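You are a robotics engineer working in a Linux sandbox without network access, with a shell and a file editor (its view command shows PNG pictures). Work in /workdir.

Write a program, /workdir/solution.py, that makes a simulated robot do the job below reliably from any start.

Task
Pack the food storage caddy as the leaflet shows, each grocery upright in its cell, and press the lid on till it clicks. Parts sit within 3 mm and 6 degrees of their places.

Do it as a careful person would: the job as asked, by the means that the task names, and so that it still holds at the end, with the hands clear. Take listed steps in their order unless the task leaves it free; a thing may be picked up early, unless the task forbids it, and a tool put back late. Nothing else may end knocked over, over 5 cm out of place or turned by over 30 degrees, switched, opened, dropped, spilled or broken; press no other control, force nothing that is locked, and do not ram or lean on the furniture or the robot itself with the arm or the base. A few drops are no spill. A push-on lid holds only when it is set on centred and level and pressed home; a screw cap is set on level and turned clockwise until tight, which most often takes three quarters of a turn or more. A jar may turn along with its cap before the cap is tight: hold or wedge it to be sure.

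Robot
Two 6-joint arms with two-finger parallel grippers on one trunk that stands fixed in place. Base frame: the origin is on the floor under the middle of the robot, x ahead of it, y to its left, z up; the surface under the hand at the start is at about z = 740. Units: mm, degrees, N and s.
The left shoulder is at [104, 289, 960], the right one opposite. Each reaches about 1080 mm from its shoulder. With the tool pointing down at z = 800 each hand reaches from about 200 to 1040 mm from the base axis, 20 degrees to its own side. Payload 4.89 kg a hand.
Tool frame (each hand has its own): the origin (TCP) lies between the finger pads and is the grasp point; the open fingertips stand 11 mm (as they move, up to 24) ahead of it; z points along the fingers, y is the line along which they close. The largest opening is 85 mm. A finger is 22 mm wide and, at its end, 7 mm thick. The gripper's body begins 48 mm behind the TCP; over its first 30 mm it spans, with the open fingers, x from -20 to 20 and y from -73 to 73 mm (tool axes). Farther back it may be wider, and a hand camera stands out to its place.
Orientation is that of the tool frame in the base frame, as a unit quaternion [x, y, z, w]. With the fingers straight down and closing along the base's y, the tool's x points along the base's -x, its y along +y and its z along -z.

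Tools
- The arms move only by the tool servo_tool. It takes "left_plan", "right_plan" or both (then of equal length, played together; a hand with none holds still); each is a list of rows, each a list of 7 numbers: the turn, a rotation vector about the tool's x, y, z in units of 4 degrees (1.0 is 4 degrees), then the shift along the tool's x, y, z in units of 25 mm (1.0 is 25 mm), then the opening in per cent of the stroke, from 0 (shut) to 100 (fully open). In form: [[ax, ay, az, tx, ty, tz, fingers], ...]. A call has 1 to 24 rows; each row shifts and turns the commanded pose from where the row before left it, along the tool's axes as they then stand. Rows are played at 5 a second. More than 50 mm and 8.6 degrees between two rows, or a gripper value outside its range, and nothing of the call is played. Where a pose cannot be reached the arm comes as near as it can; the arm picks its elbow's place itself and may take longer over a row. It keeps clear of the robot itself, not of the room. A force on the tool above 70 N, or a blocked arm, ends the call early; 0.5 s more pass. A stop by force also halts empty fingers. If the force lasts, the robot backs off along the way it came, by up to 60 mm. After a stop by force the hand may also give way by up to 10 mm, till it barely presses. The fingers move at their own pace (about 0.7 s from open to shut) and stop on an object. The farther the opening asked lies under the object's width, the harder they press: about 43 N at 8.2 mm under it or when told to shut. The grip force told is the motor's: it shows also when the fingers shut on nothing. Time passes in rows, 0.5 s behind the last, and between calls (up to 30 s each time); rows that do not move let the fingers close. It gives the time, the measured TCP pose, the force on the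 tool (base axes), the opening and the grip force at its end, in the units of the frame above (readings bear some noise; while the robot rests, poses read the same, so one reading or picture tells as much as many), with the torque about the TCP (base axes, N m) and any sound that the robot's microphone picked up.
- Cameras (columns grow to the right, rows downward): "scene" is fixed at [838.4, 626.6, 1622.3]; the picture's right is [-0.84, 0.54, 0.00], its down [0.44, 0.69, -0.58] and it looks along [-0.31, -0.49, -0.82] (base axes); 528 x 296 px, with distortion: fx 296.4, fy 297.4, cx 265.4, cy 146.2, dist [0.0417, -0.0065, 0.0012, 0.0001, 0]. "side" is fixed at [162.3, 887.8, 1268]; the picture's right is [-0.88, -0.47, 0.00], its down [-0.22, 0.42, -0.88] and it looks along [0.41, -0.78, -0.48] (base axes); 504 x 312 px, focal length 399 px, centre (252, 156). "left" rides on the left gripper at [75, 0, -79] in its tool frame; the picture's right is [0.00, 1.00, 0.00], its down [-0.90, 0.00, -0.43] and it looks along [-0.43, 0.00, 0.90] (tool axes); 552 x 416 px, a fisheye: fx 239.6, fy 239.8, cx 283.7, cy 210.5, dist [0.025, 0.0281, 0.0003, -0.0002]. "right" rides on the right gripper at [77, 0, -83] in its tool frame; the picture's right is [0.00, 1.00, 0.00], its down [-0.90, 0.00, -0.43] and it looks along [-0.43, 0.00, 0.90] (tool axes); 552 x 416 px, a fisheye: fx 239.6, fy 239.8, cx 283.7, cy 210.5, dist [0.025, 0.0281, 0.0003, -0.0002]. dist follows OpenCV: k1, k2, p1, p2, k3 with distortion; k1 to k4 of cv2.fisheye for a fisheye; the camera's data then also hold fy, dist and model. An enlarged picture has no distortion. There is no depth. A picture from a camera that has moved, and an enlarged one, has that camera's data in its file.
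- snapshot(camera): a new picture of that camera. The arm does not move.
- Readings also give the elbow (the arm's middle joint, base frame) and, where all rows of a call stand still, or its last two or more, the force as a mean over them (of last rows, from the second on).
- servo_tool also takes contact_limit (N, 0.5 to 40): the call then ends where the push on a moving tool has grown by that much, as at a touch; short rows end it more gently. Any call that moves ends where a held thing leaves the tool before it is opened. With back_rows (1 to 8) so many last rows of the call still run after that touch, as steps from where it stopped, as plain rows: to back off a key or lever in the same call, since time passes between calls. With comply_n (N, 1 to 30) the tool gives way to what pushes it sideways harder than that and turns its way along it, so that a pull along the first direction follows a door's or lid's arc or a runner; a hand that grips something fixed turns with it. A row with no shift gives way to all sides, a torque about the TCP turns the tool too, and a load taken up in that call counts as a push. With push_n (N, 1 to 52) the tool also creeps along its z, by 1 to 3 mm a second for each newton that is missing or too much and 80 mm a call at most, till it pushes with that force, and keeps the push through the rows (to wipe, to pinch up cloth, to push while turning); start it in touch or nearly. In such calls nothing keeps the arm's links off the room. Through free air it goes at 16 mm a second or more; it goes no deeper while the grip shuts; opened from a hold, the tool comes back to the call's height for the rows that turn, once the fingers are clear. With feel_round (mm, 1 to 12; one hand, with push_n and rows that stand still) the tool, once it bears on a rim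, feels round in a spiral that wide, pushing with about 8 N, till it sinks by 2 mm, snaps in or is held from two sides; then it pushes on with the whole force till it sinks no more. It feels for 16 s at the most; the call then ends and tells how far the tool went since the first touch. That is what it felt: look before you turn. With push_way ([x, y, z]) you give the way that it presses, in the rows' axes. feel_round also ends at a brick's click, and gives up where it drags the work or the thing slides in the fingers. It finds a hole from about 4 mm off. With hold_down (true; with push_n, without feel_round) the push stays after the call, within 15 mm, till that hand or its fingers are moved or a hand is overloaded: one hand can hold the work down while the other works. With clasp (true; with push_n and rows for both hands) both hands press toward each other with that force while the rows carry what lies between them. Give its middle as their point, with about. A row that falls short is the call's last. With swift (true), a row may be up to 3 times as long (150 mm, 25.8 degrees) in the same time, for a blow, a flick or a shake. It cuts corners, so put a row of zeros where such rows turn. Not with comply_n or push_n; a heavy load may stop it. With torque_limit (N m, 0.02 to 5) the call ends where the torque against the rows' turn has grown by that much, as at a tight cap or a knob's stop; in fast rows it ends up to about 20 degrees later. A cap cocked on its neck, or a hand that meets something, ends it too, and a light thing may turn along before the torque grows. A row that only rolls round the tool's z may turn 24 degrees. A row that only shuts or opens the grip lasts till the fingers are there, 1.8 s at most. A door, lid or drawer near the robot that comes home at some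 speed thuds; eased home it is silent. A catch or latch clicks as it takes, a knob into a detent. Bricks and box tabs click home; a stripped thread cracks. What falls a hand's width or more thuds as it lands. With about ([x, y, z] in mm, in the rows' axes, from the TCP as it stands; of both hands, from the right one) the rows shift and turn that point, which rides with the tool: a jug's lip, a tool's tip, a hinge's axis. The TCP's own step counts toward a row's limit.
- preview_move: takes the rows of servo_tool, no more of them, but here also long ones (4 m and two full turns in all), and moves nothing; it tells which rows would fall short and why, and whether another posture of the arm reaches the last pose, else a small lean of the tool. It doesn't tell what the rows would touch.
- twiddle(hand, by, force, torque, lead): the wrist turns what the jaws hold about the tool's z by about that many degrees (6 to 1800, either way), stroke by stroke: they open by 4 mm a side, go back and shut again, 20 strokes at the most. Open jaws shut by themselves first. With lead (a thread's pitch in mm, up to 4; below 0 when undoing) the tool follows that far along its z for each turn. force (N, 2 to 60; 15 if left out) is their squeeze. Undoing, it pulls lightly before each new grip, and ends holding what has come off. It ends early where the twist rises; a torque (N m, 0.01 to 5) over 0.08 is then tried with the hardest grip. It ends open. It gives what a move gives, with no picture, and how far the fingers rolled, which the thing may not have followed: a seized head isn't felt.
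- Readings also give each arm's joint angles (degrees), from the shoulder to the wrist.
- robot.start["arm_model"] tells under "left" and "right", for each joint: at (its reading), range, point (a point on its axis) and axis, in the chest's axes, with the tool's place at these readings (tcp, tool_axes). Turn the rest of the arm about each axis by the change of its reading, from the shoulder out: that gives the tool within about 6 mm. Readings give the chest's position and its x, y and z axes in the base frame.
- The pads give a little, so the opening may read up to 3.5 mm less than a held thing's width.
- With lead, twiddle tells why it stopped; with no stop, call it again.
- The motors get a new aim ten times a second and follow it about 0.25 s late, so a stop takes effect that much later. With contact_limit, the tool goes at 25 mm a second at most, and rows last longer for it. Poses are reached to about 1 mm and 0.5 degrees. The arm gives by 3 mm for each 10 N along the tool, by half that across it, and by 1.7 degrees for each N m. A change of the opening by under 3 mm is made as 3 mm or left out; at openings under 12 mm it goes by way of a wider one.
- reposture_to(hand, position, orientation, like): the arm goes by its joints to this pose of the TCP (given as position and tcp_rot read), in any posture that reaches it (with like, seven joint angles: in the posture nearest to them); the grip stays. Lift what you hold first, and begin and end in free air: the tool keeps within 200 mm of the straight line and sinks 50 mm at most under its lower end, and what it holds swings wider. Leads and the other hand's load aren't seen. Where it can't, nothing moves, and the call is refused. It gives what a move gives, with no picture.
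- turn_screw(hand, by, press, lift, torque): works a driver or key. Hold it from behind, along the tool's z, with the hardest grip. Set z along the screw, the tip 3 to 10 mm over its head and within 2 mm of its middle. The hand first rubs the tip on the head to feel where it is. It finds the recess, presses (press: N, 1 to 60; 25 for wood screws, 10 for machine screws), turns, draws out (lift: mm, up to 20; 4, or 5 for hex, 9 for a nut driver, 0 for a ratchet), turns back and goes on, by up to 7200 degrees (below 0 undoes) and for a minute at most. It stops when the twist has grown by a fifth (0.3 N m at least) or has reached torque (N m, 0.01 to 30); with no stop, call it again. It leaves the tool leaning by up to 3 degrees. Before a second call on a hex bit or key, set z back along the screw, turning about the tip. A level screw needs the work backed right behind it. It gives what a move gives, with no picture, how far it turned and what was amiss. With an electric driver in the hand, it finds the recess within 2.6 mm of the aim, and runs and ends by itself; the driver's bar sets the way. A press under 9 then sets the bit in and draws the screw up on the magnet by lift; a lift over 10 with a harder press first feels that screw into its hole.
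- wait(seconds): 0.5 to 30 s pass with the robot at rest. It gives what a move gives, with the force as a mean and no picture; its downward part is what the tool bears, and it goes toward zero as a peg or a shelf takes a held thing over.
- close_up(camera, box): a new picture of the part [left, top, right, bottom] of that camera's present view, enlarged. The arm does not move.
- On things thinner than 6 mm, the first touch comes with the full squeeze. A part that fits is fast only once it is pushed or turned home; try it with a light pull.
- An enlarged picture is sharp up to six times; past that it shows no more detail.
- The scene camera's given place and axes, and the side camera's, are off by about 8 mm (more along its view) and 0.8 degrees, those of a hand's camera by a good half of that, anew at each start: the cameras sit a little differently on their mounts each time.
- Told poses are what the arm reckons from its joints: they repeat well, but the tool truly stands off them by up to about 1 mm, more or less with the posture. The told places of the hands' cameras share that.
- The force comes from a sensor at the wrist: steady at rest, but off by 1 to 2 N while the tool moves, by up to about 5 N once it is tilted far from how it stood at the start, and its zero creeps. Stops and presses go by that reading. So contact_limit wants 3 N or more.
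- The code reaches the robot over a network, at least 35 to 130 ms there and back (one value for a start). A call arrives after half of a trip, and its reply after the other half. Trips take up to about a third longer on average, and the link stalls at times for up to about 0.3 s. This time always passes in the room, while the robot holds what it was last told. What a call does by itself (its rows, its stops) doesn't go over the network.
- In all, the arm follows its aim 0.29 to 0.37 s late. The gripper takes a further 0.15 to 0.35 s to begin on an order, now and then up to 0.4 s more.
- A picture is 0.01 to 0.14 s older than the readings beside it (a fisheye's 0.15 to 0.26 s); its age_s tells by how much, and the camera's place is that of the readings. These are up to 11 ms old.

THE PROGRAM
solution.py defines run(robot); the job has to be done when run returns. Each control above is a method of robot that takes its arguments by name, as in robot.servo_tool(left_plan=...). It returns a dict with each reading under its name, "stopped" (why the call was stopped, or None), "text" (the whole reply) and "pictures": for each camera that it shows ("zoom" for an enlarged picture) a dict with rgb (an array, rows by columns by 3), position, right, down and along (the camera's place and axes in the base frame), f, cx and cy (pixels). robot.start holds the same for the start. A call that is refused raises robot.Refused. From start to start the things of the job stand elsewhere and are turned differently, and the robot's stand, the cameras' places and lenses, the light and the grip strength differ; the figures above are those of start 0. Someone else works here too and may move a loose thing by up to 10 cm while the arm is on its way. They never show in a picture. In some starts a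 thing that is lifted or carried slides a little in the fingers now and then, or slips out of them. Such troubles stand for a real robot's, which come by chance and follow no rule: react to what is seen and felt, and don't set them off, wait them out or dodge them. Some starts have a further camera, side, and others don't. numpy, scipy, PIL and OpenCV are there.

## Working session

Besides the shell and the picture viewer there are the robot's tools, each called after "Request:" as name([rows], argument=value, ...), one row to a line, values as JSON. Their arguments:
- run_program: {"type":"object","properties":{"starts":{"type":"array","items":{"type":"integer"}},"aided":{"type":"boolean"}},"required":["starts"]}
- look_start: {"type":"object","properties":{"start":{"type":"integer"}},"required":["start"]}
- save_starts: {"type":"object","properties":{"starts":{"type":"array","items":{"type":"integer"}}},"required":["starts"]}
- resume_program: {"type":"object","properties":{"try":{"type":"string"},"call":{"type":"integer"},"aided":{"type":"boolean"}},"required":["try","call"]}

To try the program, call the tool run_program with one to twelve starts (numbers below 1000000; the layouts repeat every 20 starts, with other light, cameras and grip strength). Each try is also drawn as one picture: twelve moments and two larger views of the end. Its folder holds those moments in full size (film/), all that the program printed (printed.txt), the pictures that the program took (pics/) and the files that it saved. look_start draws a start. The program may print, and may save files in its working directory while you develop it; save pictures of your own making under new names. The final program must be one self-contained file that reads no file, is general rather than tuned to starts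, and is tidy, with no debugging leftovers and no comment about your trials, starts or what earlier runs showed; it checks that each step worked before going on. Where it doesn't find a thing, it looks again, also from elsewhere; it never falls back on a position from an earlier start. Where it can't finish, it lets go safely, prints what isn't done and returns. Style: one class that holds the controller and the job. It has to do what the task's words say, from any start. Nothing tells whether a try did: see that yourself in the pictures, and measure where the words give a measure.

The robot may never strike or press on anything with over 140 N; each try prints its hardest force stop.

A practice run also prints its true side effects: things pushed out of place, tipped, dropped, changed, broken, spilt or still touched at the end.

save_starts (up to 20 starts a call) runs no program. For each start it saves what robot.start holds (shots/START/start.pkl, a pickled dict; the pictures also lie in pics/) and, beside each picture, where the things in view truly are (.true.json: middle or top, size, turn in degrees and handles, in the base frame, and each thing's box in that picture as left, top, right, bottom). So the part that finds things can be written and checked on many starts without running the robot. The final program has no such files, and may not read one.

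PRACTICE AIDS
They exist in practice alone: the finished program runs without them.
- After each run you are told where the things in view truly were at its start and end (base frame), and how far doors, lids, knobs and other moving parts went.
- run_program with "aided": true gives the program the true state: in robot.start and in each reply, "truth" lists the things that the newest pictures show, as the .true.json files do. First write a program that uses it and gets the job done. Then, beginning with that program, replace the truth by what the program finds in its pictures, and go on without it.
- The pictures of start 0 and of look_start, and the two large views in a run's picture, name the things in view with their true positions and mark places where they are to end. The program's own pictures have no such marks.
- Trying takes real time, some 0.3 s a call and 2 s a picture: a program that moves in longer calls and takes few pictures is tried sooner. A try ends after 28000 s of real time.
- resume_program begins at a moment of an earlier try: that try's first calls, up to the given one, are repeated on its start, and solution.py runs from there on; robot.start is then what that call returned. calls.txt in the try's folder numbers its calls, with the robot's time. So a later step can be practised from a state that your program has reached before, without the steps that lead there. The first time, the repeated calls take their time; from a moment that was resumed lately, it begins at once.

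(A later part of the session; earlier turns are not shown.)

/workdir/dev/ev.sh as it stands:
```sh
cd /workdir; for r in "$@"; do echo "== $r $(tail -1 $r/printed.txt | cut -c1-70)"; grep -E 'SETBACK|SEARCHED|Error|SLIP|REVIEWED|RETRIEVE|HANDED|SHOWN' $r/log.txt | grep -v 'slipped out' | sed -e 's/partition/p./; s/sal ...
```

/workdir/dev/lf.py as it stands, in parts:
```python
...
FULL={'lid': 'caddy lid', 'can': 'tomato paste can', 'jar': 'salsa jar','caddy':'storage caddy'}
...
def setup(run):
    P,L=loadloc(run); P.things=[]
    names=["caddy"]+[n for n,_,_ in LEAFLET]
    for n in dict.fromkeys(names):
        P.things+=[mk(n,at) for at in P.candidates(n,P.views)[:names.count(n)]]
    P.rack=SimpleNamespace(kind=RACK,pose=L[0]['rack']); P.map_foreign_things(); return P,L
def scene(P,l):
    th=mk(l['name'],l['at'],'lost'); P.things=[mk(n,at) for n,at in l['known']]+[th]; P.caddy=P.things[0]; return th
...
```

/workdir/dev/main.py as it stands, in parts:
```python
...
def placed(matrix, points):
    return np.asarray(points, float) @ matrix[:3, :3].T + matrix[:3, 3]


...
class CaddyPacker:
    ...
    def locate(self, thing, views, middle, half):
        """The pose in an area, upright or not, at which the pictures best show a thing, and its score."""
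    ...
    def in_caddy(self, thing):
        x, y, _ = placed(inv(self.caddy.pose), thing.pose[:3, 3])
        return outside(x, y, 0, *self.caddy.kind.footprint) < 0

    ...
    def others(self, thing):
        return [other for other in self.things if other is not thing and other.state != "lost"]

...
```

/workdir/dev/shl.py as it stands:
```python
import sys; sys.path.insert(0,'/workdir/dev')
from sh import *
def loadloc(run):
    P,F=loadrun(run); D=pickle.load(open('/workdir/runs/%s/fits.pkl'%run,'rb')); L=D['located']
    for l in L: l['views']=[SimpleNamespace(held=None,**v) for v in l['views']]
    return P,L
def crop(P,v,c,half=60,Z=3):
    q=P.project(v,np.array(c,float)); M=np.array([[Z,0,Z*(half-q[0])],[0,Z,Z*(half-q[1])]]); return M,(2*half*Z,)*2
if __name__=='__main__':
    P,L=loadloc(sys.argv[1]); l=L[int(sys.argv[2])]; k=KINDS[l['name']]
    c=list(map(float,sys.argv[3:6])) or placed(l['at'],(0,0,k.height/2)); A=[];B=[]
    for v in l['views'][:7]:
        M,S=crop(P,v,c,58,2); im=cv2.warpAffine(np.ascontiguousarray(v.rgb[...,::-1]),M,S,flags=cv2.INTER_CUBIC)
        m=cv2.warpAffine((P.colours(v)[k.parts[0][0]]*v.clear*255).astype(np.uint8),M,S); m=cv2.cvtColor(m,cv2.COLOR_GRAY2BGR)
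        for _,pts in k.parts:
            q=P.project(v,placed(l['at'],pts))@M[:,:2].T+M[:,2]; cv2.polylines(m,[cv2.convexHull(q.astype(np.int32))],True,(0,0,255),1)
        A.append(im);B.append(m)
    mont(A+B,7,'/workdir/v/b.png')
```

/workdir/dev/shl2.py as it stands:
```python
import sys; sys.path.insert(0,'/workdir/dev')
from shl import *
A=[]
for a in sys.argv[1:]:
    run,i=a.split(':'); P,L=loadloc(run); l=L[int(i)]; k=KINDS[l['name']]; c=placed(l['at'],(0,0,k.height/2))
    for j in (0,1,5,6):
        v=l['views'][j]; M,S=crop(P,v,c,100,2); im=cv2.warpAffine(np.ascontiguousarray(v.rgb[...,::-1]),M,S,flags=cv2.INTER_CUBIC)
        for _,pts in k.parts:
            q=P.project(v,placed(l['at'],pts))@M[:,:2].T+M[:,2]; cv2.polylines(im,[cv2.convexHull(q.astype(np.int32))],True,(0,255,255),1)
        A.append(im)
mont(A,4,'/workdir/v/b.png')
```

Request:
run_program(starts=[32,33,34,35,36,37], aided=true)

```text
start 32: the program ran to its end; ended at 1264 s after 740 calls; force stops 0; side effects: none; picture: runs/020_start32/film.png
truly, at the start (base frame, mm): storage caddy middle [740.0, 21.0, 770.0], turned -178.0 degrees; long partition middle [797.0, 220.0, 780.0], turned -100.0 degrees; short partition middle [763.0, 226.0, 780.0], turned -100.0 degrees; short partition middle [728.0, 232.0, 780.0], turned -100.0 degrees; tomato paste can middle [566.0, -217.0, 783.0], turned 74.0 degrees; tomato paste can middle [771.0, -160.0, 783.0], turned 2.0 degrees; saltine stack middle [664.0, -137.0, 783.0], turned 157.0 degrees; saltine stack middle [795.0, -305.0, 783.0], turned 13.0 degrees; salsa jar middle [561.0, 46.0, 780.0], turned 121.0 degrees; salsa jar middle [692.0, -276.0, 780.0], turned -16.0 degrees; caddy lid middle [531.0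, 251.0, 777.0], turned -116.0 degrees; partition block middle [761.0, 226.0, 748.0], turned -100.0 degrees; sardine tin middle [612.0, -385.0, 750.0], turned -2.0 degrees; medium sauce bottle middle [655.0, 493.0, 799.0], turned -115.0 degrees; hot sauce bottle middle [737.0, 493.0, 799.0], turned -105.0 degrees; price ticket middle [582.0, 497.0, 770.0], turned -90.0 degrees
truly, at the end (base frame, mm): storage caddy middle [741.0, 26.0, 770.0], turned -179.0 degrees; long partition middle [741.0, 26.0, 779.0], turned -179.0 degrees; short partition middle [774.0, 27.0, 779.0], turned 90.0 degrees; short partition middle [707.0, 26.0, 779.0], turned 90.0 degrees; tomato paste can middle [811.0, 58.0, 787.0], turned 123.0 degrees; tomato paste can middle [803.0, -4.0, 787.0], turned -44.0 degrees; saltine stack middle [740.0, 58.0, 787.0], turned 91.0 degrees; saltine stack middle [742.0, -10.0, 787.0], turned -90.0 degrees; salsa jar middle [675.0, -9.0, 784.0], turned 166.0 degrees; salsa jar middle [673.0, 58.0, 784.0], turned 124.0 degrees; caddy lid middle [531.0, 251.0, 777.0], turned -116.0 degrees; price ticket middle [582.0, 575.0, 770.0], turned -90.0 degrees; price ticket middle [582.0, 497.0, 770.0], turned -90.0 degrees; yellow mailer left outer wall middle [464.0, -555.0, 741.0], turned to 0.0 degrees (shut 90.0, open 0.0); yellow mailer left wall top middle [464.0, -520.0, 741.0], turned to 0.0 degrees (shut 90.0, open 0.0); price ticket middle [582.0, 653.0, 770.0], turned -90.0 degrees
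truly, parts that move: yellow mailer left outer wall turns from 90 (shut) to 0 (open) degrees: 0 at the start, 0 to 0 on the way, 0 at the end; yellow mailer left wall top turns from 90 (shut) to 0 (open) degrees: 0 at the start, 0 to 0 on the way, 0 at the end; yellow mailer left inner wall turns from 90 (shut) to 0 (open) degrees: 0 at the start, 0 to 0 on the way, 0 at the end; yellow mailer left front ear turns from 90 (shut) to 0 (open) degrees: -0 at the start, -0 to -0 on the way, -0 at the end; yellow mailer left back ear turns from 90 (shut) to 0 (open) degrees: 0 at the start, 0 to 0 on the way, 0 at the end; yellow mailer left lid wing turns from 90 (shut) to 0 (open) degrees: 0 at the start, 0 to 0 on the way, 0 at the end; yellow mailer back wall turns from 90 (shut) to 0 (open) degrees: -0 at the start, -0 to -0 on the way, -0 at the end
Setback: the saltine stack slipped out of the fingers.
Looking for the saltine stack.
Setback: the jar slipped out of the fingers.
Looking for the jar.
Setback: the can does not sit in its place.
Setback: the can slipped out of the fingers.
Looking for the can.
Stopped: the can cannot be found. Not done: can, lid.

start 33: the program ran to its end; ended at 417 s after 210 calls; force stops 0; side effects: none; picture: runs/020_start33/film.png
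truly, at the start (base frame, mm): storage caddy middle [519.0, 12.0, 770.0], turned 174.0 degrees; long partition middle [727.0, 264.0, 780.0], turned -85.0 degrees; short partition middle [692.0, 261.0, 780.0], turned -85.0 degrees; short partition middle [657.0, 258.0, 780.0], turned -85.0 degrees; tomato paste can middle [376.0, -231.0, 783.0], turned -76.0 degrees; tomato paste can middle [563.0, -191.0, 783.0], turned -150.0 degrees; saltine stack middle [692.0, -238.0, 783.0], turned 118.0 degrees; saltine stack middle [698.0, -62.0, 783.0], turned 165.0 degrees; salsa jar middle [698.0, 23.0, 780.0], turned 147.0 degrees; salsa jar middle [454.0, -156.0, 780.0], turned 100.0 degrees; caddy lid middle [392.0, 234.0, 777.0], turned -98.0 degrees; medium sauce bottle middle [555.0, 443.0, 799.0], turned -115.0 degrees; partition block middle [690.0, 261.0, 748.0], turned -85.0 degrees; price ticket middle [482.0, 447.0, 770.0], turned -90.0 degrees; hot sauce bottle middle [637.0, 443.0, 799.0], turned -105.0 degrees; sardine tin middle [512.0, -435.0, 750.0], turned -2.0 degrees
truly, at the end (base frame, mm): storage caddy middle [519.0, 14.0, 770.0], turned 174.0 degrees; long partition middle [518.0, 14.0, 779.0], turned -6.0 degrees; short partition middle [674.0, 252.0, 786.0], turned -73.0 degrees; short partition middle [653.0, 257.0, 780.0], turned -84.0 degrees; tomato paste can middle [376.0, -231.0, 783.0], turned -76.0 degrees; tomato paste can middle [563.0, -191.0, 783.0], turned -150.0 degrees; saltine stack middle [692.0, -238.0, 783.0], turned 118.0 degrees; saltine stack middle [698.0, -62.0, 783.0], turned 165.0 degrees; salsa jar middle [698.0, 23.0, 780.0], turned 147.0 degrees; salsa jar middle [454.0, -156.0, 780.0], turned 100.0 degrees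; caddy lid middle [392.0, 234.0, 777.0], turned -98.0 degrees; mild sauce bottle middle [555.0, 525.0, 799.0], turned -55.0 degrees; hot sauce bottle middle [555.0, 607.0, 799.0], turned -45.0 degrees; price ticket middle [482.0, 525.0, 770.0], turned -90.0 degrees; price ticket middle [482.0, 603.0, 770.0], turned -90.0 degrees; medium sauce bottle middle [555.0, 443.0, 799.0], turned -115.0 degrees
truly, parts that move: yellow mailer left back ear turns from 90 (shut) to 0 (open) degrees: 0 at the start, 0 to 0 on the way, 0 at the end; yellow mailer left wall top turns from 90 (shut) to 0 (open) degrees: 0 at the start, 0 to 0 on the way, 0 at the end; yellow mailer left inner wall turns from 90 (shut) to 0 (open) degrees: 0 at the start, 0 to 0 on the way, 0 at the end; yellow mailer left outer wall turns from 90 (shut) to 0 (open) degrees: 0 at the start, 0 to 0 on the way, 0 at the end
Setback: the short partition slipped out of the fingers.
Looking for the short partition.
Setback: the short partition could not be got at.
Looking for the short partition.
Setback: the left hand did not get through (stopped in row 3 (left hand): the arm was blocked).
Setback: the left hand did not get through (stopped in row 3 (left hand): the arm was blocked).
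Setback: the left hand did not get through (stopped in row 4 (left hand): the arm was blocked (hand on something outside)).
Setback: the left hand did not get through (stopped in row 3 (left hand): the arm was blocked).
Setback: the left hand did not get through (stopped in row 4 (left hand): the arm was blocked (hand on something outside)).
Setback: the left hand did not get through (stopped in row 5 (left hand): the arm was blocked (hand on something outside)).
Setback: the left hand did not get through (stopped in row 3 (left hand): the arm was blocked).
Setback: the left hand did not get through (stopped in row 3 (left hand): the arm was blocked).
Setback: the left hand did not get through (stopped in row 3 (left hand): the arm was blocked).
Setback: the left hand did not get through (stopped in row 3 (left hand): the arm was blocked).
Setback: the left hand did not get through (stopped in row 2 (left hand): the arm was blocked (hand on something outside)).
Setback: the left hand did not get through (stopped in row 3 (left hand): the arm was blocked).
Setback: the left hand did not get through (stopped in row 2 (left hand): the arm was blocked).
Stopped: the short partition could not be put in its place. Not done: short partition, short partition, saltine stack, saltine stack, can, can, jar, jar, lid.

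start 34: the program ran to its end; ended at 662 s after 450 calls; force stops 0; side effects: none; picture: runs/020_start34/film.png
truly, at the start (base frame, mm): storage caddy middle [551.0, -45.0, 770.0], turned -91.0 degrees; long partition middle [761.0, 96.0, 780.0], turned -86.0 degrees; short partition middle [726.0, 94.0, 780.0], turned -86.0 degrees; short partition middle [691.0, 92.0, 780.0], turned -86.0 degrees; tomato paste can middle [397.0, -19.0, 783.0], turned 3.0 degrees; tomato paste can middle [446.0, -201.0, 783.0], turned 7.0 degrees; saltine stack middle [333.0, -211.0, 783.0], turned -121.0 degrees; saltine stack middle [406.0, -109.0, 783.0], turned -44.0 degrees; salsa jar middle [687.0, -100.0, 780.0], turned 73.0 degrees; salsa jar middle [763.0, -316.0, 780.0], turned -59.0 degrees; caddy lid middle [520.0, 227.0, 777.0], turned -88.0 degrees; medium sauce bottle middle [555.0, 393.0, 799.0], turned -115.0 degrees; hot sauce bottle middle [637.0, 393.0, 799.0], turned -105.0 degrees; price ticket middle [482.0, 397.0, 770.0], turned -90.0 degrees; mild sauce bottle middle [719.0, 393.0, 799.0], turned -80.0 degrees; mild sauce bottle middle [555.0, 475.0, 799.0], turned -55.0 degrees
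truly, at the end (base frame, mm): storage caddy middle [554.0, -46.0, 770.0], turned -90.0 degrees; long partition middle [554.0, -46.0, 779.0], turned 90.0 degrees; short partition middle [555.0, -12.0, 779.0], turned 0.0 degrees; short partition middle [554.0, -80.0, 779.0], turned 0.0 degrees; tomato paste can middle [522.0, 21.0, 787.0], turned -42.0 degrees; tomato paste can middle [588.0, 21.0, 787.0], turned 52.0 degrees; saltine stack middle [587.0, -46.0, 787.0], turned -90.0 degrees; saltine stack middle [521.0, -45.0, 787.0], turned -90.0 degrees; salsa jar middle [520.0, -112.0, 784.0], turned 114.0 degrees; salsa jar middle [586.0, -113.0, 784.0], turned -104.0 degrees; caddy lid middle [554.0, -46.0, 828.0], turned 90.0 degrees; hot sauce bottle middle [555.0, 557.0, 799.0], turned -45.0 degrees; price ticket middle [482.0, 553.0, 770.0], turned -90.0 degrees; mild sauce bottle middle [555.0, 475.0, 799.0], turned -55.0 degrees; price ticket middle [482.0, 475.0, 770.0], turned -90.0 degrees; mild sauce bottle middle [637.0, 557.0, 799.0], turned -140.0 degrees
truly, parts that move: yellow mailer left inner wall turns from 90 (shut) to 0 (open) degrees: 0 at the start, 0 to 0 on the way, 0 at the end; yellow mailer left back ear turns from 90 (shut) to 0 (open) degrees: 0 at the start, 0 to 0 on the way, 0 at the end; yellow mailer left wall top turns from 90 (shut) to 0 (open) degrees: 0 at the start, 0 to 0 on the way, 0 at the end; yellow mailer left outer wall turns from 90 (shut) to 0 (open) degrees: 0 at the start, 0 to 0 on the way, 0 at the end
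Setback: the long partition slipped out of the fingers.
Looking for the long partition.
Setback: the short partition slipped out of the fingers.
Looking for the short partition.
Setback: the short partition leans.
Setback: the saltine stack slipped out of the fingers.
Looking for the saltine stack.
The caddy is packed and its lid has clicked.

start 35: the program ran to its end; ended at 837 s after 497 calls; force stops 0; side effects: none; picture: runs/020_start35/film.png
truly, at the start (base frame, mm): storage caddy middle [777.0, 123.0, 770.0], turned 176.0 degrees; long partition middle [910.0, 332.0, 780.0], turned -87.0 degrees; short partition middle [875.0, 330.0, 780.0], turned -87.0 degrees; short partition middle [841.0, 328.0, 780.0], turned -87.0 degrees; tomato paste can middle [721.0, -203.0, 783.0], turned 23.0 degrees; tomato paste can middle [830.0, -190.0, 783.0], turned 14.0 degrees; saltine stack middle [524.0, 70.0, 783.0], turned -43.0 degrees; saltine stack middle [588.0, -133.0, 783.0], turned -77.0 degrees; salsa jar middle [801.0, -44.0, 780.0], turned -95.0 degrees; salsa jar middle [829.0, -303.0, 780.0], turned 107.0 degrees; caddy lid middle [610.0, 315.0, 777.0], turned -165.0 degrees; price ticket middle [632.0, 497.0, 770.0], turned -90.0 degrees; medium sauce bottle middle [705.0, 493.0, 799.0], turned -115.0 degrees; price ticket middle [632.0, 575.0, 770.0], turned -90.0 degrees; mild sauce bottle middle [705.0, 575.0, 799.0], turned -55.0 degrees; hot sauce bottle middle [787.0, 493.0, 799.0], turned -105.0 degrees
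truly, at the end (base frame, mm): storage caddy middle [778.0, 124.0, 770.0], turned 176.0 degrees; long partition middle [779.0, 124.0, 779.0], turned -4.0 degrees; short partition middle [745.0, 127.0, 779.0], turned 86.0 degrees; short partition middle [812.0, 123.0, 779.0], turned -94.0 degrees; tomato paste can middle [848.0, 154.0, 787.0], turned 80.0 degrees; tomato paste can middle [844.0, 87.0, 787.0], turned -35.0 degrees; saltine stack middle [776.0, 90.0, 787.0], turned -4.0 degrees; saltine stack middle [781.0, 158.0, 787.0], turned -4.0 degrees; salsa jar middle [714.0, 161.0, 784.0], turned -144.0 degrees; salsa jar middle [708.0, 95.0, 784.0], turned 149.0 degrees; caddy lid middle [778.0, 124.0, 828.0], turned 176.0 degrees; yellow mailer left front ear middle [422.0, -563.0, 741.0], turned to -0.0 degrees (shut 90.0, open 0.0); yellow mailer left outer wall middle [514.0, -555.0, 741.0], turned to 0.0 degrees (shut 90.0, open 0.0); yellow mailer left wall top middle [514.0, -520.0, 741.0], turned to 0.0 degrees (shut 90.0, open 0.0); yellow mailer left inner wall middle [514.0, -486.0, 741.0], turned to 0.0 degrees (shut 90.0, open 0.0); price ticket middle [632.0, 575.0, 770.0], turned -90.0 degrees
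truly, parts that move: yellow mailer left front ear turns from 90 (shut) to 0 (open) degrees: -0 at the start, -0 to -0 on the way, -0 at the end; yellow mailer left outer wall turns from 90 (shut) to 0 (open) degrees: 0 at the start, 0 to 0 on the way, 0 at the end; yellow mailer left wall top turns from 90 (shut) to 0 (open) degrees: 0 at the start, 0 to 0 on the way, 0 at the end; yellow mailer left inner wall turns from 90 (shut) to 0 (open) degrees: 0 at the start, 0 to 0 on the way, 0 at the end; yellow mailer front wall turns from 90 (shut) to 0 (open) degrees: 0 at the start, 0 to 0 on the way, 0 at the end; yellow mailer left lid wing turns from 90 (shut) to 0 (open) degrees: 0 at the start, 0 to 0 on the way, 0 at the end; yellow mailer left back ear turns from 90 (shut) to 0 (open) degrees: 0 at the start, 0 to 0 on the way, 0 at the end
Setback: the short partition slipped out of the fingers.
Looking for the short partition.
Setback: the short partition is left for the other hand.
Looking for the short partition.
Setback: the left hand did not get through (out of reach).
Setback: the can is left for the other hand.
The caddy is packed and its lid has clicked.

start 36: the program ran to its end; ended at 1464 s after 865 calls; force stops 0; side effects: none; picture: runs/020_start36/film.png
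truly, at the start (base frame, mm): storage caddy middle [543.0, 1.0, 770.0], turned -82.0 degrees; long partition middle [762.0, 328.0, 780.0], turned -91.0 degrees; short partition middle [727.0, 329.0, 780.0], turned -91.0 degrees; short partition middle [692.0, 329.0, 780.0], turned -91.0 degrees; tomato paste can middle [489.0, -168.0, 783.0], turned -71.0 degrees; tomato paste can middle [627.0, -185.0, 783.0], turned 45.0 degrees; saltine stack middle [719.0, -220.0, 783.0], turned -110.0 degrees; saltine stack middle [714.0, -90.0, 783.0], turned 1.0 degrees; salsa jar middle [823.0, -223.0, 780.0], turned 167.0 degrees; salsa jar middle [377.0, -173.0, 780.0], turned 117.0 degrees; caddy lid middle [431.0, 290.0, 777.0], turned 149.0 degrees; partition block middle [726.0, 329.0, 748.0], turned -91.0 degrees; sardine tin middle [512.0, -385.0, 750.0], turned -2.0 degrees; hot sauce bottle middle [637.0, 493.0, 799.0], turned -105.0 degrees; medium sauce bottle middle [555.0, 493.0, 799.0], turned -115.0 degrees; mild sauce bottle middle [719.0, 493.0, 799.0], turned -80.0 degrees
truly, at the end (base frame, mm): storage caddy middle [544.0, 3.0, 770.0], turned -82.0 degrees; long partition middle [544.0, 2.0, 779.0], turned 98.0 degrees; short partition middle [549.0, -31.0, 779.0], turned 8.0 degrees; short partition middle [540.0, 35.0, 779.0], turned -172.0 degrees; tomato paste can middle [569.0, 76.0, 787.0], turned -102.0 degrees; tomato paste can middle [503.0, 65.0, 787.0], turned -124.0 degrees; saltine stack middle [577.0, 7.0, 787.0], turned -171.0 degrees; saltine stack middle [512.0, -3.0, 787.0], turned -82.0 degrees; salsa jar middle [523.0, -68.0, 784.0], turned 39.0 degrees; salsa jar middle [586.0, -58.0, 784.0], turned 80.0 degrees; caddy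 lid middle [544.0, 3.0, 828.0], turned 98.0 degrees; mild sauce bottle middle [555.0, 575.0, 799.0], turned -55.0 degrees; price ticket middle [482.0, 575.0, 770.0], turned -90.0 degrees; medium sauce bottle middle [555.0, 493.0, 799.0], turned -115.0 degrees; price ticket middle [482.0, 497.0, 770.0], turned -90.0 degrees; hot sauce bottle middle [555.0, 657.0, 799.0], turned -45.0 degrees
truly, parts that move: yellow mailer left back ear turns from 90 (shut) to 0 (open) degrees: 0 at the start, 0 to 0 on the way, 0 at the end; yellow mailer left outer wall turns from 90 (shut) to 0 (open) degrees: 0 at the start, 0 to 0 on the way, 0 at the end; yellow mailer left wall top turns from 90 (shut) to 0 (open) degrees: 0 at the start, 0 to 0 on the way, 0 at the end; yellow mailer left lid wing turns from 90 (shut) to 0 (open) degrees: 0 at the start, 0 to 0 on the way, 0 at the end; yellow mailer left inner wall turns from 90 (shut) to 0 (open) degrees: 0 at the start, 0 to 0 on the way, 0 at the end
Setback: the short partition slipped out of the fingers.
Looking for the short partition.
Setback: the short partition slipped out of the fingers.
Looking for the short partition.
Setback: the short partition is not where it was.
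Looking for the short partition.
Setback: the can slipped out of the fingers.
Looking for the can.
Setback: the can is not seen in its place.
Looking for the can.
Setback: the can is not seen in its place.
Looking for the can.
Setback: the can slipped out of the fingers.
Looking for the can.
Setback: the saltine stack does not sit in its place.
Setback: the saltine stack does not sit in its place.
Setback: the jar does not sit in its place.
The caddy is packed and its lid has clicked.

start 37: the program ran to its end; ended at 445 s after 232 calls; force stops 0; side effects: none; picture: runs/020_start37/film.png
truly, at the start (base frame, mm): storage caddy middle [608.0, -22.0, 770.0], turned -10.0 degrees; long partition middle [906.0, 247.0, 780.0], turned -89.0 degrees; short partition middle [871.0, 246.0, 780.0], turned -89.0 degrees; short partition middle [836.0, 245.0, 780.0], turned -89.0 degrees; tomato paste can middle [467.0, -216.0, 783.0], turned 40.0 degrees; tomato paste can middle [579.0, -334.0, 783.0], turned 44.0 degrees; saltine stack middle [803.0, -15.0, 783.0], turned -25.0 degrees; saltine stack middle [790.0, -204.0, 783.0], turned 21.0 degrees; salsa jar middle [673.0, -225.0, 780.0], turned 49.0 degrees; salsa jar middle [875.0, -92.0, 780.0], turned 77.0 degrees; caddy lid middle [647.0, 210.0, 777.0], turned 37.0 degrees; partition block middle [870.0, 246.0, 748.0], turned -89.0 degrees; medium sauce bottle middle [705.0, 443.0, 799.0], turned -115.0 degrees; hot sauce bottle middle [787.0, 443.0, 799.0], turned -105.0 degrees; price ticket middle [632.0, 447.0, 770.0], turned -90.0 degrees; mild sauce bottle middle [869.0, 443.0, 799.0], turned -80.0 degrees
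truly, at the end (base frame, mm): storage caddy middle [608.0, -22.0, 770.0], turned -10.0 degrees; long partition middle [711.0, 73.0, 747.0], turned 6.0 degrees; short partition middle [873.0, 246.0, 780.0], turned -89.0 degrees; short partition middle [838.0, 245.0, 780.0], turned -89.0 degrees; tomato paste can middle [467.0, -216.0, 783.0], turned 40.0 degrees; tomato paste can middle [579.0, -334.0, 783.0], turned 44.0 degrees; saltine stack middle [803.0, -15.0, 783.0], turned -25.0 degrees; saltine stack middle [790.0, -204.0, 783.0], turned 21.0 degrees; salsa jar middle [673.0, -225.0, 780.0], turned 49.0 degrees; salsa jar middle [875.0, -92.0, 780.0], turned 77.0 degrees; caddy lid middle [646.0, 210.0, 777.0], turned 37.0 degrees; partition block middle [871.0, 246.0, 748.0], turned -89.0 degrees; leaflet middle [1040.0, -63.0, 873.0], turned -92.0 degrees; price ticket middle [632.0, 525.0, 770.0], turned -90.0 degrees; price ticket middle [632.0, 603.0, 770.0], turned -90.0 degrees; price ticket middle [632.0, 447.0, 770.0], turned -90.0 degrees
truly, parts that move: yellow mailer left front ear turns from 90 (shut) to 0 (open) degrees: -0 at the start, -0 to -0 on the way, -0 at the end; yellow mailer left wall top turns from 90 (shut) to 0 (open) degrees: 0 at the start, 0 to 0 on the way, 0 at the end; yellow mailer left inner wall turns from 90 (shut) to 0 (open) degrees: 0 at the start, 0 to 0 on the way, 0 at the end; yellow mailer left outer wall turns from 90 (shut) to 0 (open) degrees: 0 at the start, 0 to 0 on the way, 0 at the end; yellow mailer left back ear turns from 90 (shut) to 0 (open) degrees: 0 at the start, 0 to 0 on the way, 0 at the end
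Setback: the long partition slipped out of the fingers.
Looking for the long partition.
Setback: the long partition could not be got at.
Looking for the long partition.
Setback: the long partition could not be got at.
Looking for the long partition.
Setback: the long partition could not be got at.
Looking for the long partition.
Setback: the long partition could not be got at.
Looking for the long partition.
Setback: the long partition could not be got at.

                           ^^^^^^^^^^^^^^^^^^^^^^^^^^^^^^^^^^^^^^^
TimeoutError: too many searches
```

```bash
cd /workdir && cat > dev/lg.sh <<'EOF'
cd /workdir; awk -v a=$2 -v b=$3 '{n=substr($1,2)+0} n>=a&&n<=b' runs/$1/log.txt | grep -v -E "TEXT|${4:-NOTHING}" | sed 's/  */ /g; s/STOP stopped in row/STOP/; s/([a-z]* hand): the force.*//; s/contact_limit/cl/; s/; the commanded.*//; s/partition/p./' | cut -c1-160
EOF
sh dev/ev.sh runs/020_start33 | head -9; sh dev/lg.sh 020_start33 140 178 '^\[1(4[6-9]|5[0-9]|6[0-9])\]   mv'; sh dev/ev.sh runs/020_start37 | head -8;  grep -A30 "SLIP can" runs/020_start32/log.txt | grep -E "SLIP|LOST|MOVED" | cut -c1-150; grep LOCATE runs/020_start32/log.txt | tail -14 | cut -c1-100 | head -5; grep -B3 "can slipped" runs/020_start32/log.txt | cut -c1-170
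```

```text
== runs/020_start33 Stopped: the short partition could not be put in its place. Not done: 
[91] SLIP short p.
[149] SEARCHED short p. fallen [666. 253. 775.] tilt 32 err [ 3. 0. 12.] true tilt 31
[149] RETRIEVE short p. cost 7.2 left tilt 12 roll 103 grip [32. -0. 59.] [ 0. -0. -1.] gape 23 skew 20 tight 3.3
[153] SETBACK the short p. could not be got at
[182] SEARCHED short p. fallen [684. 250. 761.] tilt 154 err [-10. 2. 25.] true tilt 35
[182] RETRIEVE short p. cost 65.6 left tilt 49 roll 5 grip [ 0. -24. 59.] [-0. 0.97 0.26] gape 44.0 skew 0 tight 23.5
[184] SETBACK the left hand did not get through (stopped in row 3 (left hand): the arm was blocked)
[185] RETRIEVE short p. cost 71.6 left tilt 49 roll 5 grip [ 0. -24. 59.] [-0. 0.97 0.26] gape 44.0 skew 0 tight 23.5
[140] mv l [641.8 274.8 939.2] yaw -40.0 {'opening': 85.3} e [ 0.8 -0.2 -0.2] [0.1 0.5 0.1] F [0.0, 0.4, 0.2] w 85.3 0.0 t 238.2 
[142] mv l [ 716.2 271.5 1020. ] yaw -0.0 {'opening': 85.3} e [ 0.1 -0. 0.7] [-0.3 0.3 -0.1] F [0.9, -3.0, 0.3] w 85.3 0.1 t 240.9 
[144] mv l [640.9 232.5 939.2] yaw 40.0 {'opening': 85.3} e [ 1.2 1.1 -0.1] [-0.5 -0.1 0.3] F [-0.1, 0.7, 0.5] w 85.3 0.0 t 243.7 
[149] LOCATE 3 short p. 0.13 [666. 253. 775.] tilt 32 err [ 3. 0. 12.] true tilt 31
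[149] SEARCHED short p. fallen [666. 253. 775.] tilt 32 err [ 3. 0. 12.] true tilt 31
[149] RETRIEVE short p. cost 7.2 left tilt 12 roll 103 grip [32. -0. 59.] [ 0. -0. -1.] gape 23 skew 20 tight 3.3
[153] MOVED short p. [674. 252. 786.] yaw -73.0 tilt 35 nearest before 5 tool at [647.8 285.4 805.9]
[153] SETBACK the short p. could not be got at
[154] SEARCH short p. [684.57 254.81 745.33]
[168] LOCATE 4 short p. 0.18 [679. 254. 761.] tilt 156 err [-5. -2. 25.] true tilt 35
[171] mv l [665.4 336.6 954.8] yaw -80.0 {'opening': 85.3} e [ 0.5 -0.3 0.4] [-0. 0.3 -0.2] F [1.4, -0.5, 1.3] w 85.3 0.1 t 299.9 
[173] mv l [654.6 275.2 939.2] yaw -40.0 {'opening': 85.3} e [ 0.3 -0.2 0.8] [-0.3 0.2 -0.1] F [0.4, 0.1, 0.5] w 85.3 0.1 t 302.3 
[175] mv l [ 719.1 273.8 1020. ] yaw -0.0 {'opening': 85.3} e [-0.8 0.2 1.5] [-0.2 0.2 -0.1] F [-0.5, -3.1, -0.4] w 85.3 0.0 t 305.1 
[177] mv l [653.6 232.9 939.2] yaw 40.0 {'opening': 85.3} e [0.6 0.7 1. ] [-0.5 0. 0. ] F [0.9, -0.1, -0.3] w 85.3 0.0 t 307.8 
== runs/020_start37 
[62] SLIP long p.
[92] SEARCHED long p. fallen [711. 74. 746.] tilt 95 err [-0. -1. 1.] true tilt 98
[92] RETRIEVE long p. cost 18.1 right tilt 0 roll -110 grip [ 1. -22. 63.] [-0.04 0.99 0.09] gape 44.0 skew 0 tight 10.0
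[99] SETBACK the long p. could not be got at
[128] SEARCHED long p. fallen [710. 74. 746.] tilt 94 err [ 1. -1. 1.] true tilt 98
[128] RETRIEVE long p. cost 24.8 right tilt 0 roll -110 grip [ 1. -22. 63.] [-0.03 1. 0.07] gape 44.0 skew 0 tight 10.7
[132] SETBACK the long p. could not be got at
[211]  LOCATE 1 saltine stack 0.65 [ 798. -307.  783.] tilt 1 err [ 0.  0. -0.] true tilt 0
[338]  LOCATE 2 jar 0.33 [ 715. -106.  780.] tilt 1 err [-1.  0. -0.] true tilt 0
[352]  LOCATE 3 jar 0.37 [ 714. -106.  780.] tilt 0 err [-0.  0. -0.] true tilt 0
[450]  LOCATE 4 can 0.10 [810.  60. 794.] tilt 4 err [ 1. -2. -7.] true tilt 0
[500]  LOCATE 5 can 0.08 [813.  58. 784.] tilt 1 err [-2. -0.  3.] true tilt 0
[432]   mv l [812.6  58.9 822.3] yaw -134.5 {'opening': 43} e [-0.2  0.2  0.9] [ 0.3 -0.4 -0.2] F [0.3, 0.0, 0.7] w 52.0 18.8 t 708.5 
[433]   mv l [812.7  58.8 840.3] yaw -134.5  e [0.1 0.  1.7] [ 0.3 -0.4 -0.2] F [0.3, 0.1, -2.1] w 52.0 19.3 t 710.0 
[434]    LOST [812.74  58.83 965.31] [812.6  58.6 902.9] stopped in row 4 (left hand): the held thing left the tool; the commanded pose is now the measured one 43.2 None
[434] SETBACK the can slipped out of the fingers
```

```bash
cd /workdir && python dev/shl2.py 020_start33:3 020_start37:1 && sh dev/lg.sh 020_start37 96 99; sh dev/lg.sh 020_start33 183 186; python - <<'EOF'
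import cv2
im=cv2.imread('/workdir/v/b.png'); cv2.imwrite('/workdir/v/b.png',cv2.resize(im,None,fx=0.8,fy=0.8,interpolation=cv2.INTER_AREA))
EOF
```

```text
[96] mv r [714.1 44.1 910. ] yaw -83.9 e [ 1.1 -0.7 0.5] [ 0. 0. -0.] F [0.1, 0.0, 0.3] w 43.5 0.1 t 181.4 
[97] mv r [714.1 44.1 836. ] yaw -83.9 {'cl': 8} e [ 0.6 -1. -0. ] [ 0.2 0. -0. ] F [-0.2, 1.2, 0.4] w 43.5 0.0 t 185.5 
[98] mv r [714.1 44.1 772. ] yaw -83.9 {'cl': 5} e [ 0.6 -0.9 -49. ] [ 0.2 -0.1 -0. ] F [-0.1, 0.3, 1.2] w 43.5 0.4 t 187.2 STOP 6 
[99] mv r [714.1 44.1 826. ] yaw -83.9 e [ 0.2 -0. -0.5] [ 0.1 0.1 -0. ] F [-0.4, 0.3, 0.1] w 43.5 0.0 t 188.2 
[99] SETBACK the long p. could not be got at
[183] mv l [765.8 274.3 910. ] yaw 14.7 e [2.7 2. 3.5] [ 0.1 -1.5 -0.2] F [2.0, -3.3, 1.5] w 43.5 0.0 t 320.9 STOP out of reach
[184] mv l [765.8 274.3 795.7] yaw 14.7 {'cl': 8} e [19.7 2.3 1.5] [-0.2 0.3 0.2] F [1.0, -4.1, 0.4] w 43.5 0.1 t 326.7 STOP 3 (left hand): the arm was blocked
[184] SETBACK the left hand did not get through (stopped in row 3 (left hand): the arm was blocked)
[185] mv l [751.3 274.1 910. ] yaw 14.4 e [-0.1 0.3 -0. ] [ 0.1 -0.4 -0.1] F [0.8, -3.5, 0.3] w 43.5 0.0 t 328.4 
[185] RETRIEVE short p. cost 71.6 left tilt 49 roll 5 grip [ 0. -24. 59.] [-0. 0.97 0.26] gape 44.0 skew 0 tight 23.5
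[186] mv l [765.8 274.3 795.7] yaw 14.7 {'cl': 8} e [21.1 2.6 -0.9] [-0.2 -0.1 0.3] F [0.8, -4.2, 1.3] w 43.5 0.1 t 334.1 STOP 3 (left hand): the arm was blocke
[186] SETBACK the left hand did not get through (stopped in row 3 (left hand): the arm was blocked)
```

View /workdir/v/b.png

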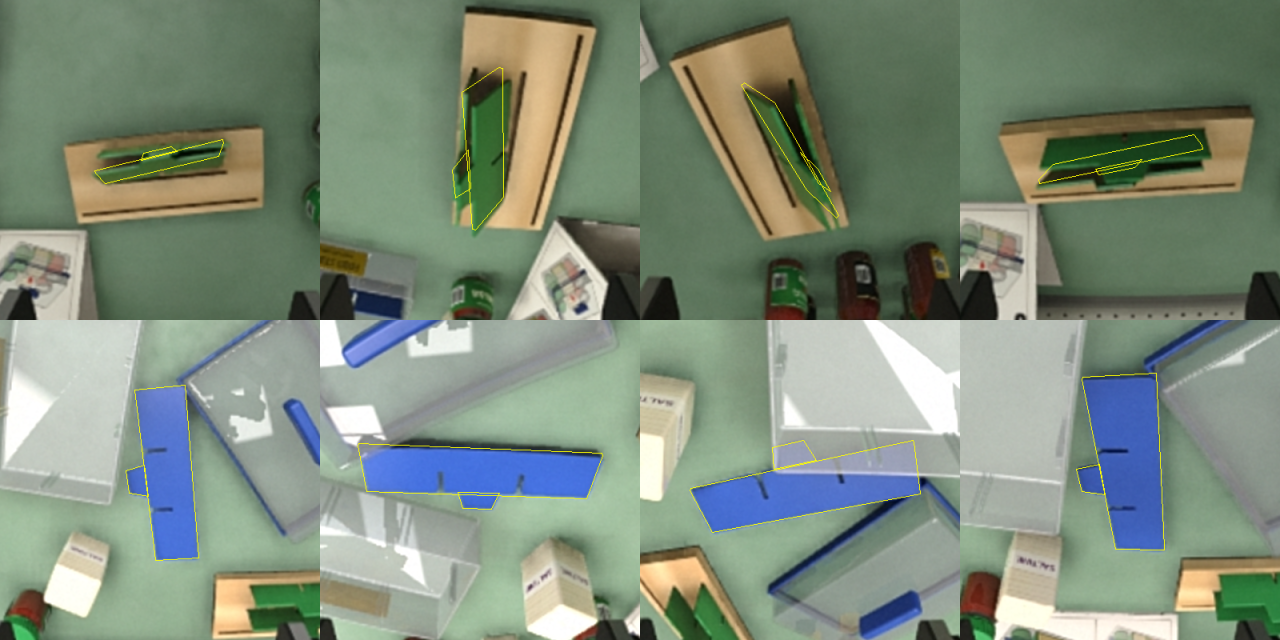

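```bash
cd /workdir && cat dev/x_pinch.py | cut -c1-200; for r in 013_start5 014_start5 015_start5; do echo == $r; grep -v -E "TEXT|FIT" runs/$r/log.txt | grep -E "opening': (4[0-9]|2[0-9]|0)[.}]|LOST|PINCH|HELD|RESULT|TRY" | tail -8 | sed 's/  */ /g' | cut -c1-150; done
```

```text
def run(robot):
    import pickle
    s = CaddyPacker.__new__(CaddyPacker); s.reading = robot.start; s.hand = 'right'; s.held = None; s.heard = ''
    s.robot = SimpleNamespace(servo_tool=robot.servo_tool, start=pickle.load(open('/workdir/shots/5/start.pkl', 'rb'))); s.aim = {h: s.tool(h) for h in SIDE}; s.opening = {'right': 60}
    def plate_():
        t = [t for t in s.reading['truth'] if t['name'] == 'short partition']
        return min(t, key=lambda t: norm(np.array(t['centre'][:2]) - (400, -160)))
    def z(): return round(s.tool('right')[2, 3] - 740, 1)
    def st(): d = s.reading; t = plate_(); return 'z %.1f w %.1f g %.0f Fz %.0f | %s %s' % (z(), d['right_gripper_width'], d['right_grasp_force'], d['right_ft_force'][2], placed(inv(s.tool('right')), 
    t = plate_(); yaw0 = t['yaw']; off = (np.array([449.3, -139.2]) - t['centre'][:2])
    for name, x, flip, tip, gap, press, asks in (('flip', 50, 180, 0, 60, 0, (46,)), ('tilt+', 50, 0, 1.2, 60, 3, (46,)), ('tilt-', 50, 0, -1.2, 60, 3, (46,)), ('steps', 50, 0, 0, 64, 3, (58, 55, 52))
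            ('steps', 50, 0, 0, 64, 3, (57, 54, 51)), ('near', 30, 0, 0, 60, 4, (49,)), ('tab', 0, 90, 0, 46, 3, (30,)), ('tab', 0, 90, 0, 46, 3, (24,))):
        t = plate_(); yaw = wrapped(t['yaw'], 180); f = pose((*t['centre'][:2], 0), (0, 0, yaw))
        xy = placed(f, (x, -10, 0) if x else (0, 29, 0))[:2]; yaw = wrapped(yaw - flip)
        at = lambda z: downward((*xy, z), yaw) @ pose(turn=(tip, 0, 0))
        s.travel(at(800), opening=gap, rest=4); s.move(at(768), step=6); s.move(at(750), step=1, contact_limit=4)
        print('--', name, 'touch', st()); a = at(s.tool('right')[2, 3] - press)
        for ask in asks: s.move(a, opening=ask, rest=4); print(' shut', ask, st())
        s.move(raised(a, 14), step=2, rest=2); print(' up  ', st())
        s.move(raised(a, 6), step=6); s.move(raised(a, 6), opening=64, rest=4); s.move(raised(a, 50))
== 013_start5
== 014_start5
== 015_start5grep: runs/013_start5/log.txt: No such file or directory
grep: runs/014_start5/log.txt: No such file or directory
grep: runs/015_start5/log.txt: No such file or directory
```

```bash
cd /workdir && cut -c1-110 runs/015_start5/printed.txt | head -34; echo; cut -c1-110 runs/014_start5/printed.txt | head -14
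```

```text
-- flip touch z 18.4 w 60.4 g 0 Fz 1 | [-49. -10.  18.] 90
 shut 46 z 22.6 w 46.4 g 0 Fz 2 | [-50.  -7.  21.] 90
 up   z 31.4 w 46.0 g 0 Fz 0 | [-48.  -5.  31.] 90
-- tilt+ touch z 18.9 w 60.4 g 0 Fz 1 | [50. 10. 18.] 90
 shut 46 z 21.7 w 46.8 g 17 Fz 16 | [51.  8. 19.] 90
 up   z 23.3 w 45.6 g 0 Fz 1 | [51.  8. 22.] 90
-- tilt- touch z 18.9 w 59.6 g 0 Fz 1 | [50. 10. 18.] 90
 shut 46 z 22.2 w 48.0 g 18 Fz 17 | [51. 10. 19.] 88
 up   z 24.7 w 45.6 g 0 Fz 1 | [49.  7. 23.] 90
-- steps touch z 17.4 w 63.6 g 0 Fz 1 | [50. 10. 17.] 90
 shut 58 z 19.4 w 54.8 g 4 Fz 12 | [51. 10. 18.] 90
 shut 55 z 19.5 w 53.6 g 9 Fz 26 | [51. 10. 18.] 90
 shut 52 z 19.8 w 53.2 g 20 Fz 40 | [51. 10. 19.] 90
 up   z 20.1 w 50.4 g 7 Fz 19 | [50. 10. 19.] 90
-- steps touch z 17.1 w 64.4 g 0 Fz 0 | [50. 10. 16.] 90
 shut 57 z 19.3 w 55.2 g 5 Fz 13 | [50. 10. 18.] 90
 shut 54 z 19.5 w 53.6 g 8 Fz 29 | [50. 10. 18.] 90
 shut 51 z 16.0 w 63.6 g 19 Fz 38 | [50.  9.  7.] 76
 up   z 20.1 w 51.2 g 1 Fz 5 | [50.  9. 19.] 89
-- near touch z 18.4 w 60.0 g 0 Fz 1 | [30. 10. 17.] 90
 shut 49 z 24.5 w 42.0 g 9 Fz 10 | [31.  6. 16.] 77
 up   z 24.3 w 49.6 g 0 Fz -0 | [30.  9. 23.] 90
-- tab touch z 21.2 w 46.0 g 0 Fz 1 | [-29.   0.  20.] 90
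 shut 30 z 22.6 w 34.4 g 20 Fz 11 | [-29.   0.  21.] 90
 up   z 27.5 w 34.4 g 20 Fz -1 | [-29.   1.  21.] 90
-- tab touch z 21.1 w 46.0 g 0 Fz 1 | [-28.   0.  20.] 90
 shut 24 z 22.7 w 34.4 g 31 Fz 13 | [-29.   0.  21.] 90
 up   z 27.0 w 34.4 g 31 Fz -0 | [-29.   0.  21.] 90

-- 60 0 48 touch z 18.2 w 60.4 g 0 Fz 1 | [49. 10. 17.] 90
 shut z 24.7 w 42.0 g 12 Fz 11 | [49.  6. 20.] 83
 up   z 29.8 w 48.0 g 0 Fz -0 | [49.  9. 29.] 90
-- 60 0 46 touch z 18.2 w 60.0 g 0 Fz 1 | [50.  9. 17.] 90
 shut z 23.0 w 46.4 g 0 Fz 3 | [50.  4. 21.] 90
 up   z 57.5 w 46.4 g 0 Fz -0 | [49.  4. 57.] 90
-- 60 -3 48 touch z 18.6 w 60.0 g 0 Fz 1 | [50. 10. 17.] 90
 shut z 20.2 w 50.0 g 20 Fz 14 | [50. 10. 18.] 89
 up   z 32.7 w 49.6 g 1 Fz -0 | [49.  7. 32.] 90
-- 60 -3 46 touch z 18.2 w 60.4 g 0 Fz 1 | [50. 10. 17.] 90
 shut z 21.7 w 48.0 g 19 Fz 15 | [50.  9. 19.] 89
 up   z 37.7 w 46.4 g 0 Fz -0 | [50.  6. 37.] 90
-- 60 -3 44 touch z 18.4 w 59.6 g 0 Fz 1 | [50.  9. 17.] 90
 shut z 21.4 w 48.0 g 19 Fz 16 | [51. 10. 19.] 89
```

```bash
cd /workdir && cp dev/main.py dev/main_v5.py && cat > dev/lt.py <<'EOF'
import sys; sys.path.insert(0,'/workdir/dev')
from lf import *
import glob,os
from multiprocessing import Pool
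def one(run):
    out=[]
    try: P,L=setup(run)
    except Exception as e: return out
    seen=set()
    for i,l in reversed(list(enumerate(L))):
        if len(l['views'])>7 or (ONLY and not any(o in l['name'] for o in ONLY)): continue
        th=scene(P,l); tw=[placed(o.pose,(0,0,o.kind.height/2)) for o in P.others(th) if o.name==th.name]
        T=[t for t in l['truth'] if t['name']==FULL.get(th.name,th.name)]
        if not T or (tw and len(T)<2): continue
        t=max(T,key=lambda t:min([norm(t['centre']-w) for w in tw] or [0]))
        if np.abs(np.array(t['centre'][:2])-l['middle']).max()>200: continue
        key=(l['name'],tuple((np.array(t['centre'][:2])/20).round()))
        if key in seen: continue
        seen.add(key); P.chance=np.random.default_rng(1)
        at,s=P.locate(th,l['views'],l['middle'],l['half']); m=placed(at,(0,0,th.kind.height/2))
        tilt=np.degrees(np.arccos(np.clip(at[2,2],-1,1))); dt=abs(tilt-t.get('tilt',0))
        if 'salt' in th.name: dt=min(dt,abs(180-tilt-t.get('tilt',0)))
        out.append((run,i,th.name,s,norm(m-t['centre']),dt,t.get('tilt',0),P.in_caddy(th)))
    return out
ONLY=sys.argv[2:]
if __name__=='__main__':
    runs=[os.path.basename(r) for r in sorted(glob.glob('/workdir/runs/01[7-9]_*')+glob.glob('/workdir/runs/02*'))]
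    runs=[r for r in runs if os.path.exists('/workdir/runs/%s/log.txt'%r) and 'LOCATE' in open('/workdir/runs/%s/log.txt'%r).read()]
    R=sum(Pool(2).map(one,runs,1),[]); pickle.dump(R,open('/tmp/%s.pkl'%sys.argv[1],'wb'))
    for n in sorted({r[2] for r in R}):
        r=[x for x in R if x[2]==n]; print(n,len(r),'score min %.2f med %.2f'%(min(x[3] for x in r),np.median([x[3] for x in r])),'err med %.1f'%np.median([x[4] for x in r]),'tilt med %.1f'%np.median([x[5] for x in r]))
    for r in R:
        if r[3]<0.14 or r[4]>4.5 or r[5]>8: print('  %s:%d %s s %.2f err %.0f dtilt %.0f true %s in %s'%r)
EOF
export OMP_NUM_THREADS=1; time timeout 570 python dev/lt.py old short can jar
```

```text
can 22 score min 0.03 med 0.33 err med 1.1 tilt med 0.6
jar 13 score min 0.15 med 0.35 err med 1.1 tilt med 0.1
short partition 20 score min 0.13 med 0.40 err med 1.7 tilt med 0.6
  017_start20:8 can s 0.03 err 231 dtilt 161 true 0 in True
  017_start3:74 short partition s 0.15 err 355 dtilt 98 true 1 in False
  020_start32:14 can s 0.10 err 7 dtilt 3 true 0 in True
  020_start33:5 short partition s 0.21 err 13 dtilt 10 true 35 in False
  020_start33:3 short partition s 0.13 err 13 dtilt 1 true 31 in False
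real	6m42.099s
user	12m23.954s
sys	0m17.820s
```

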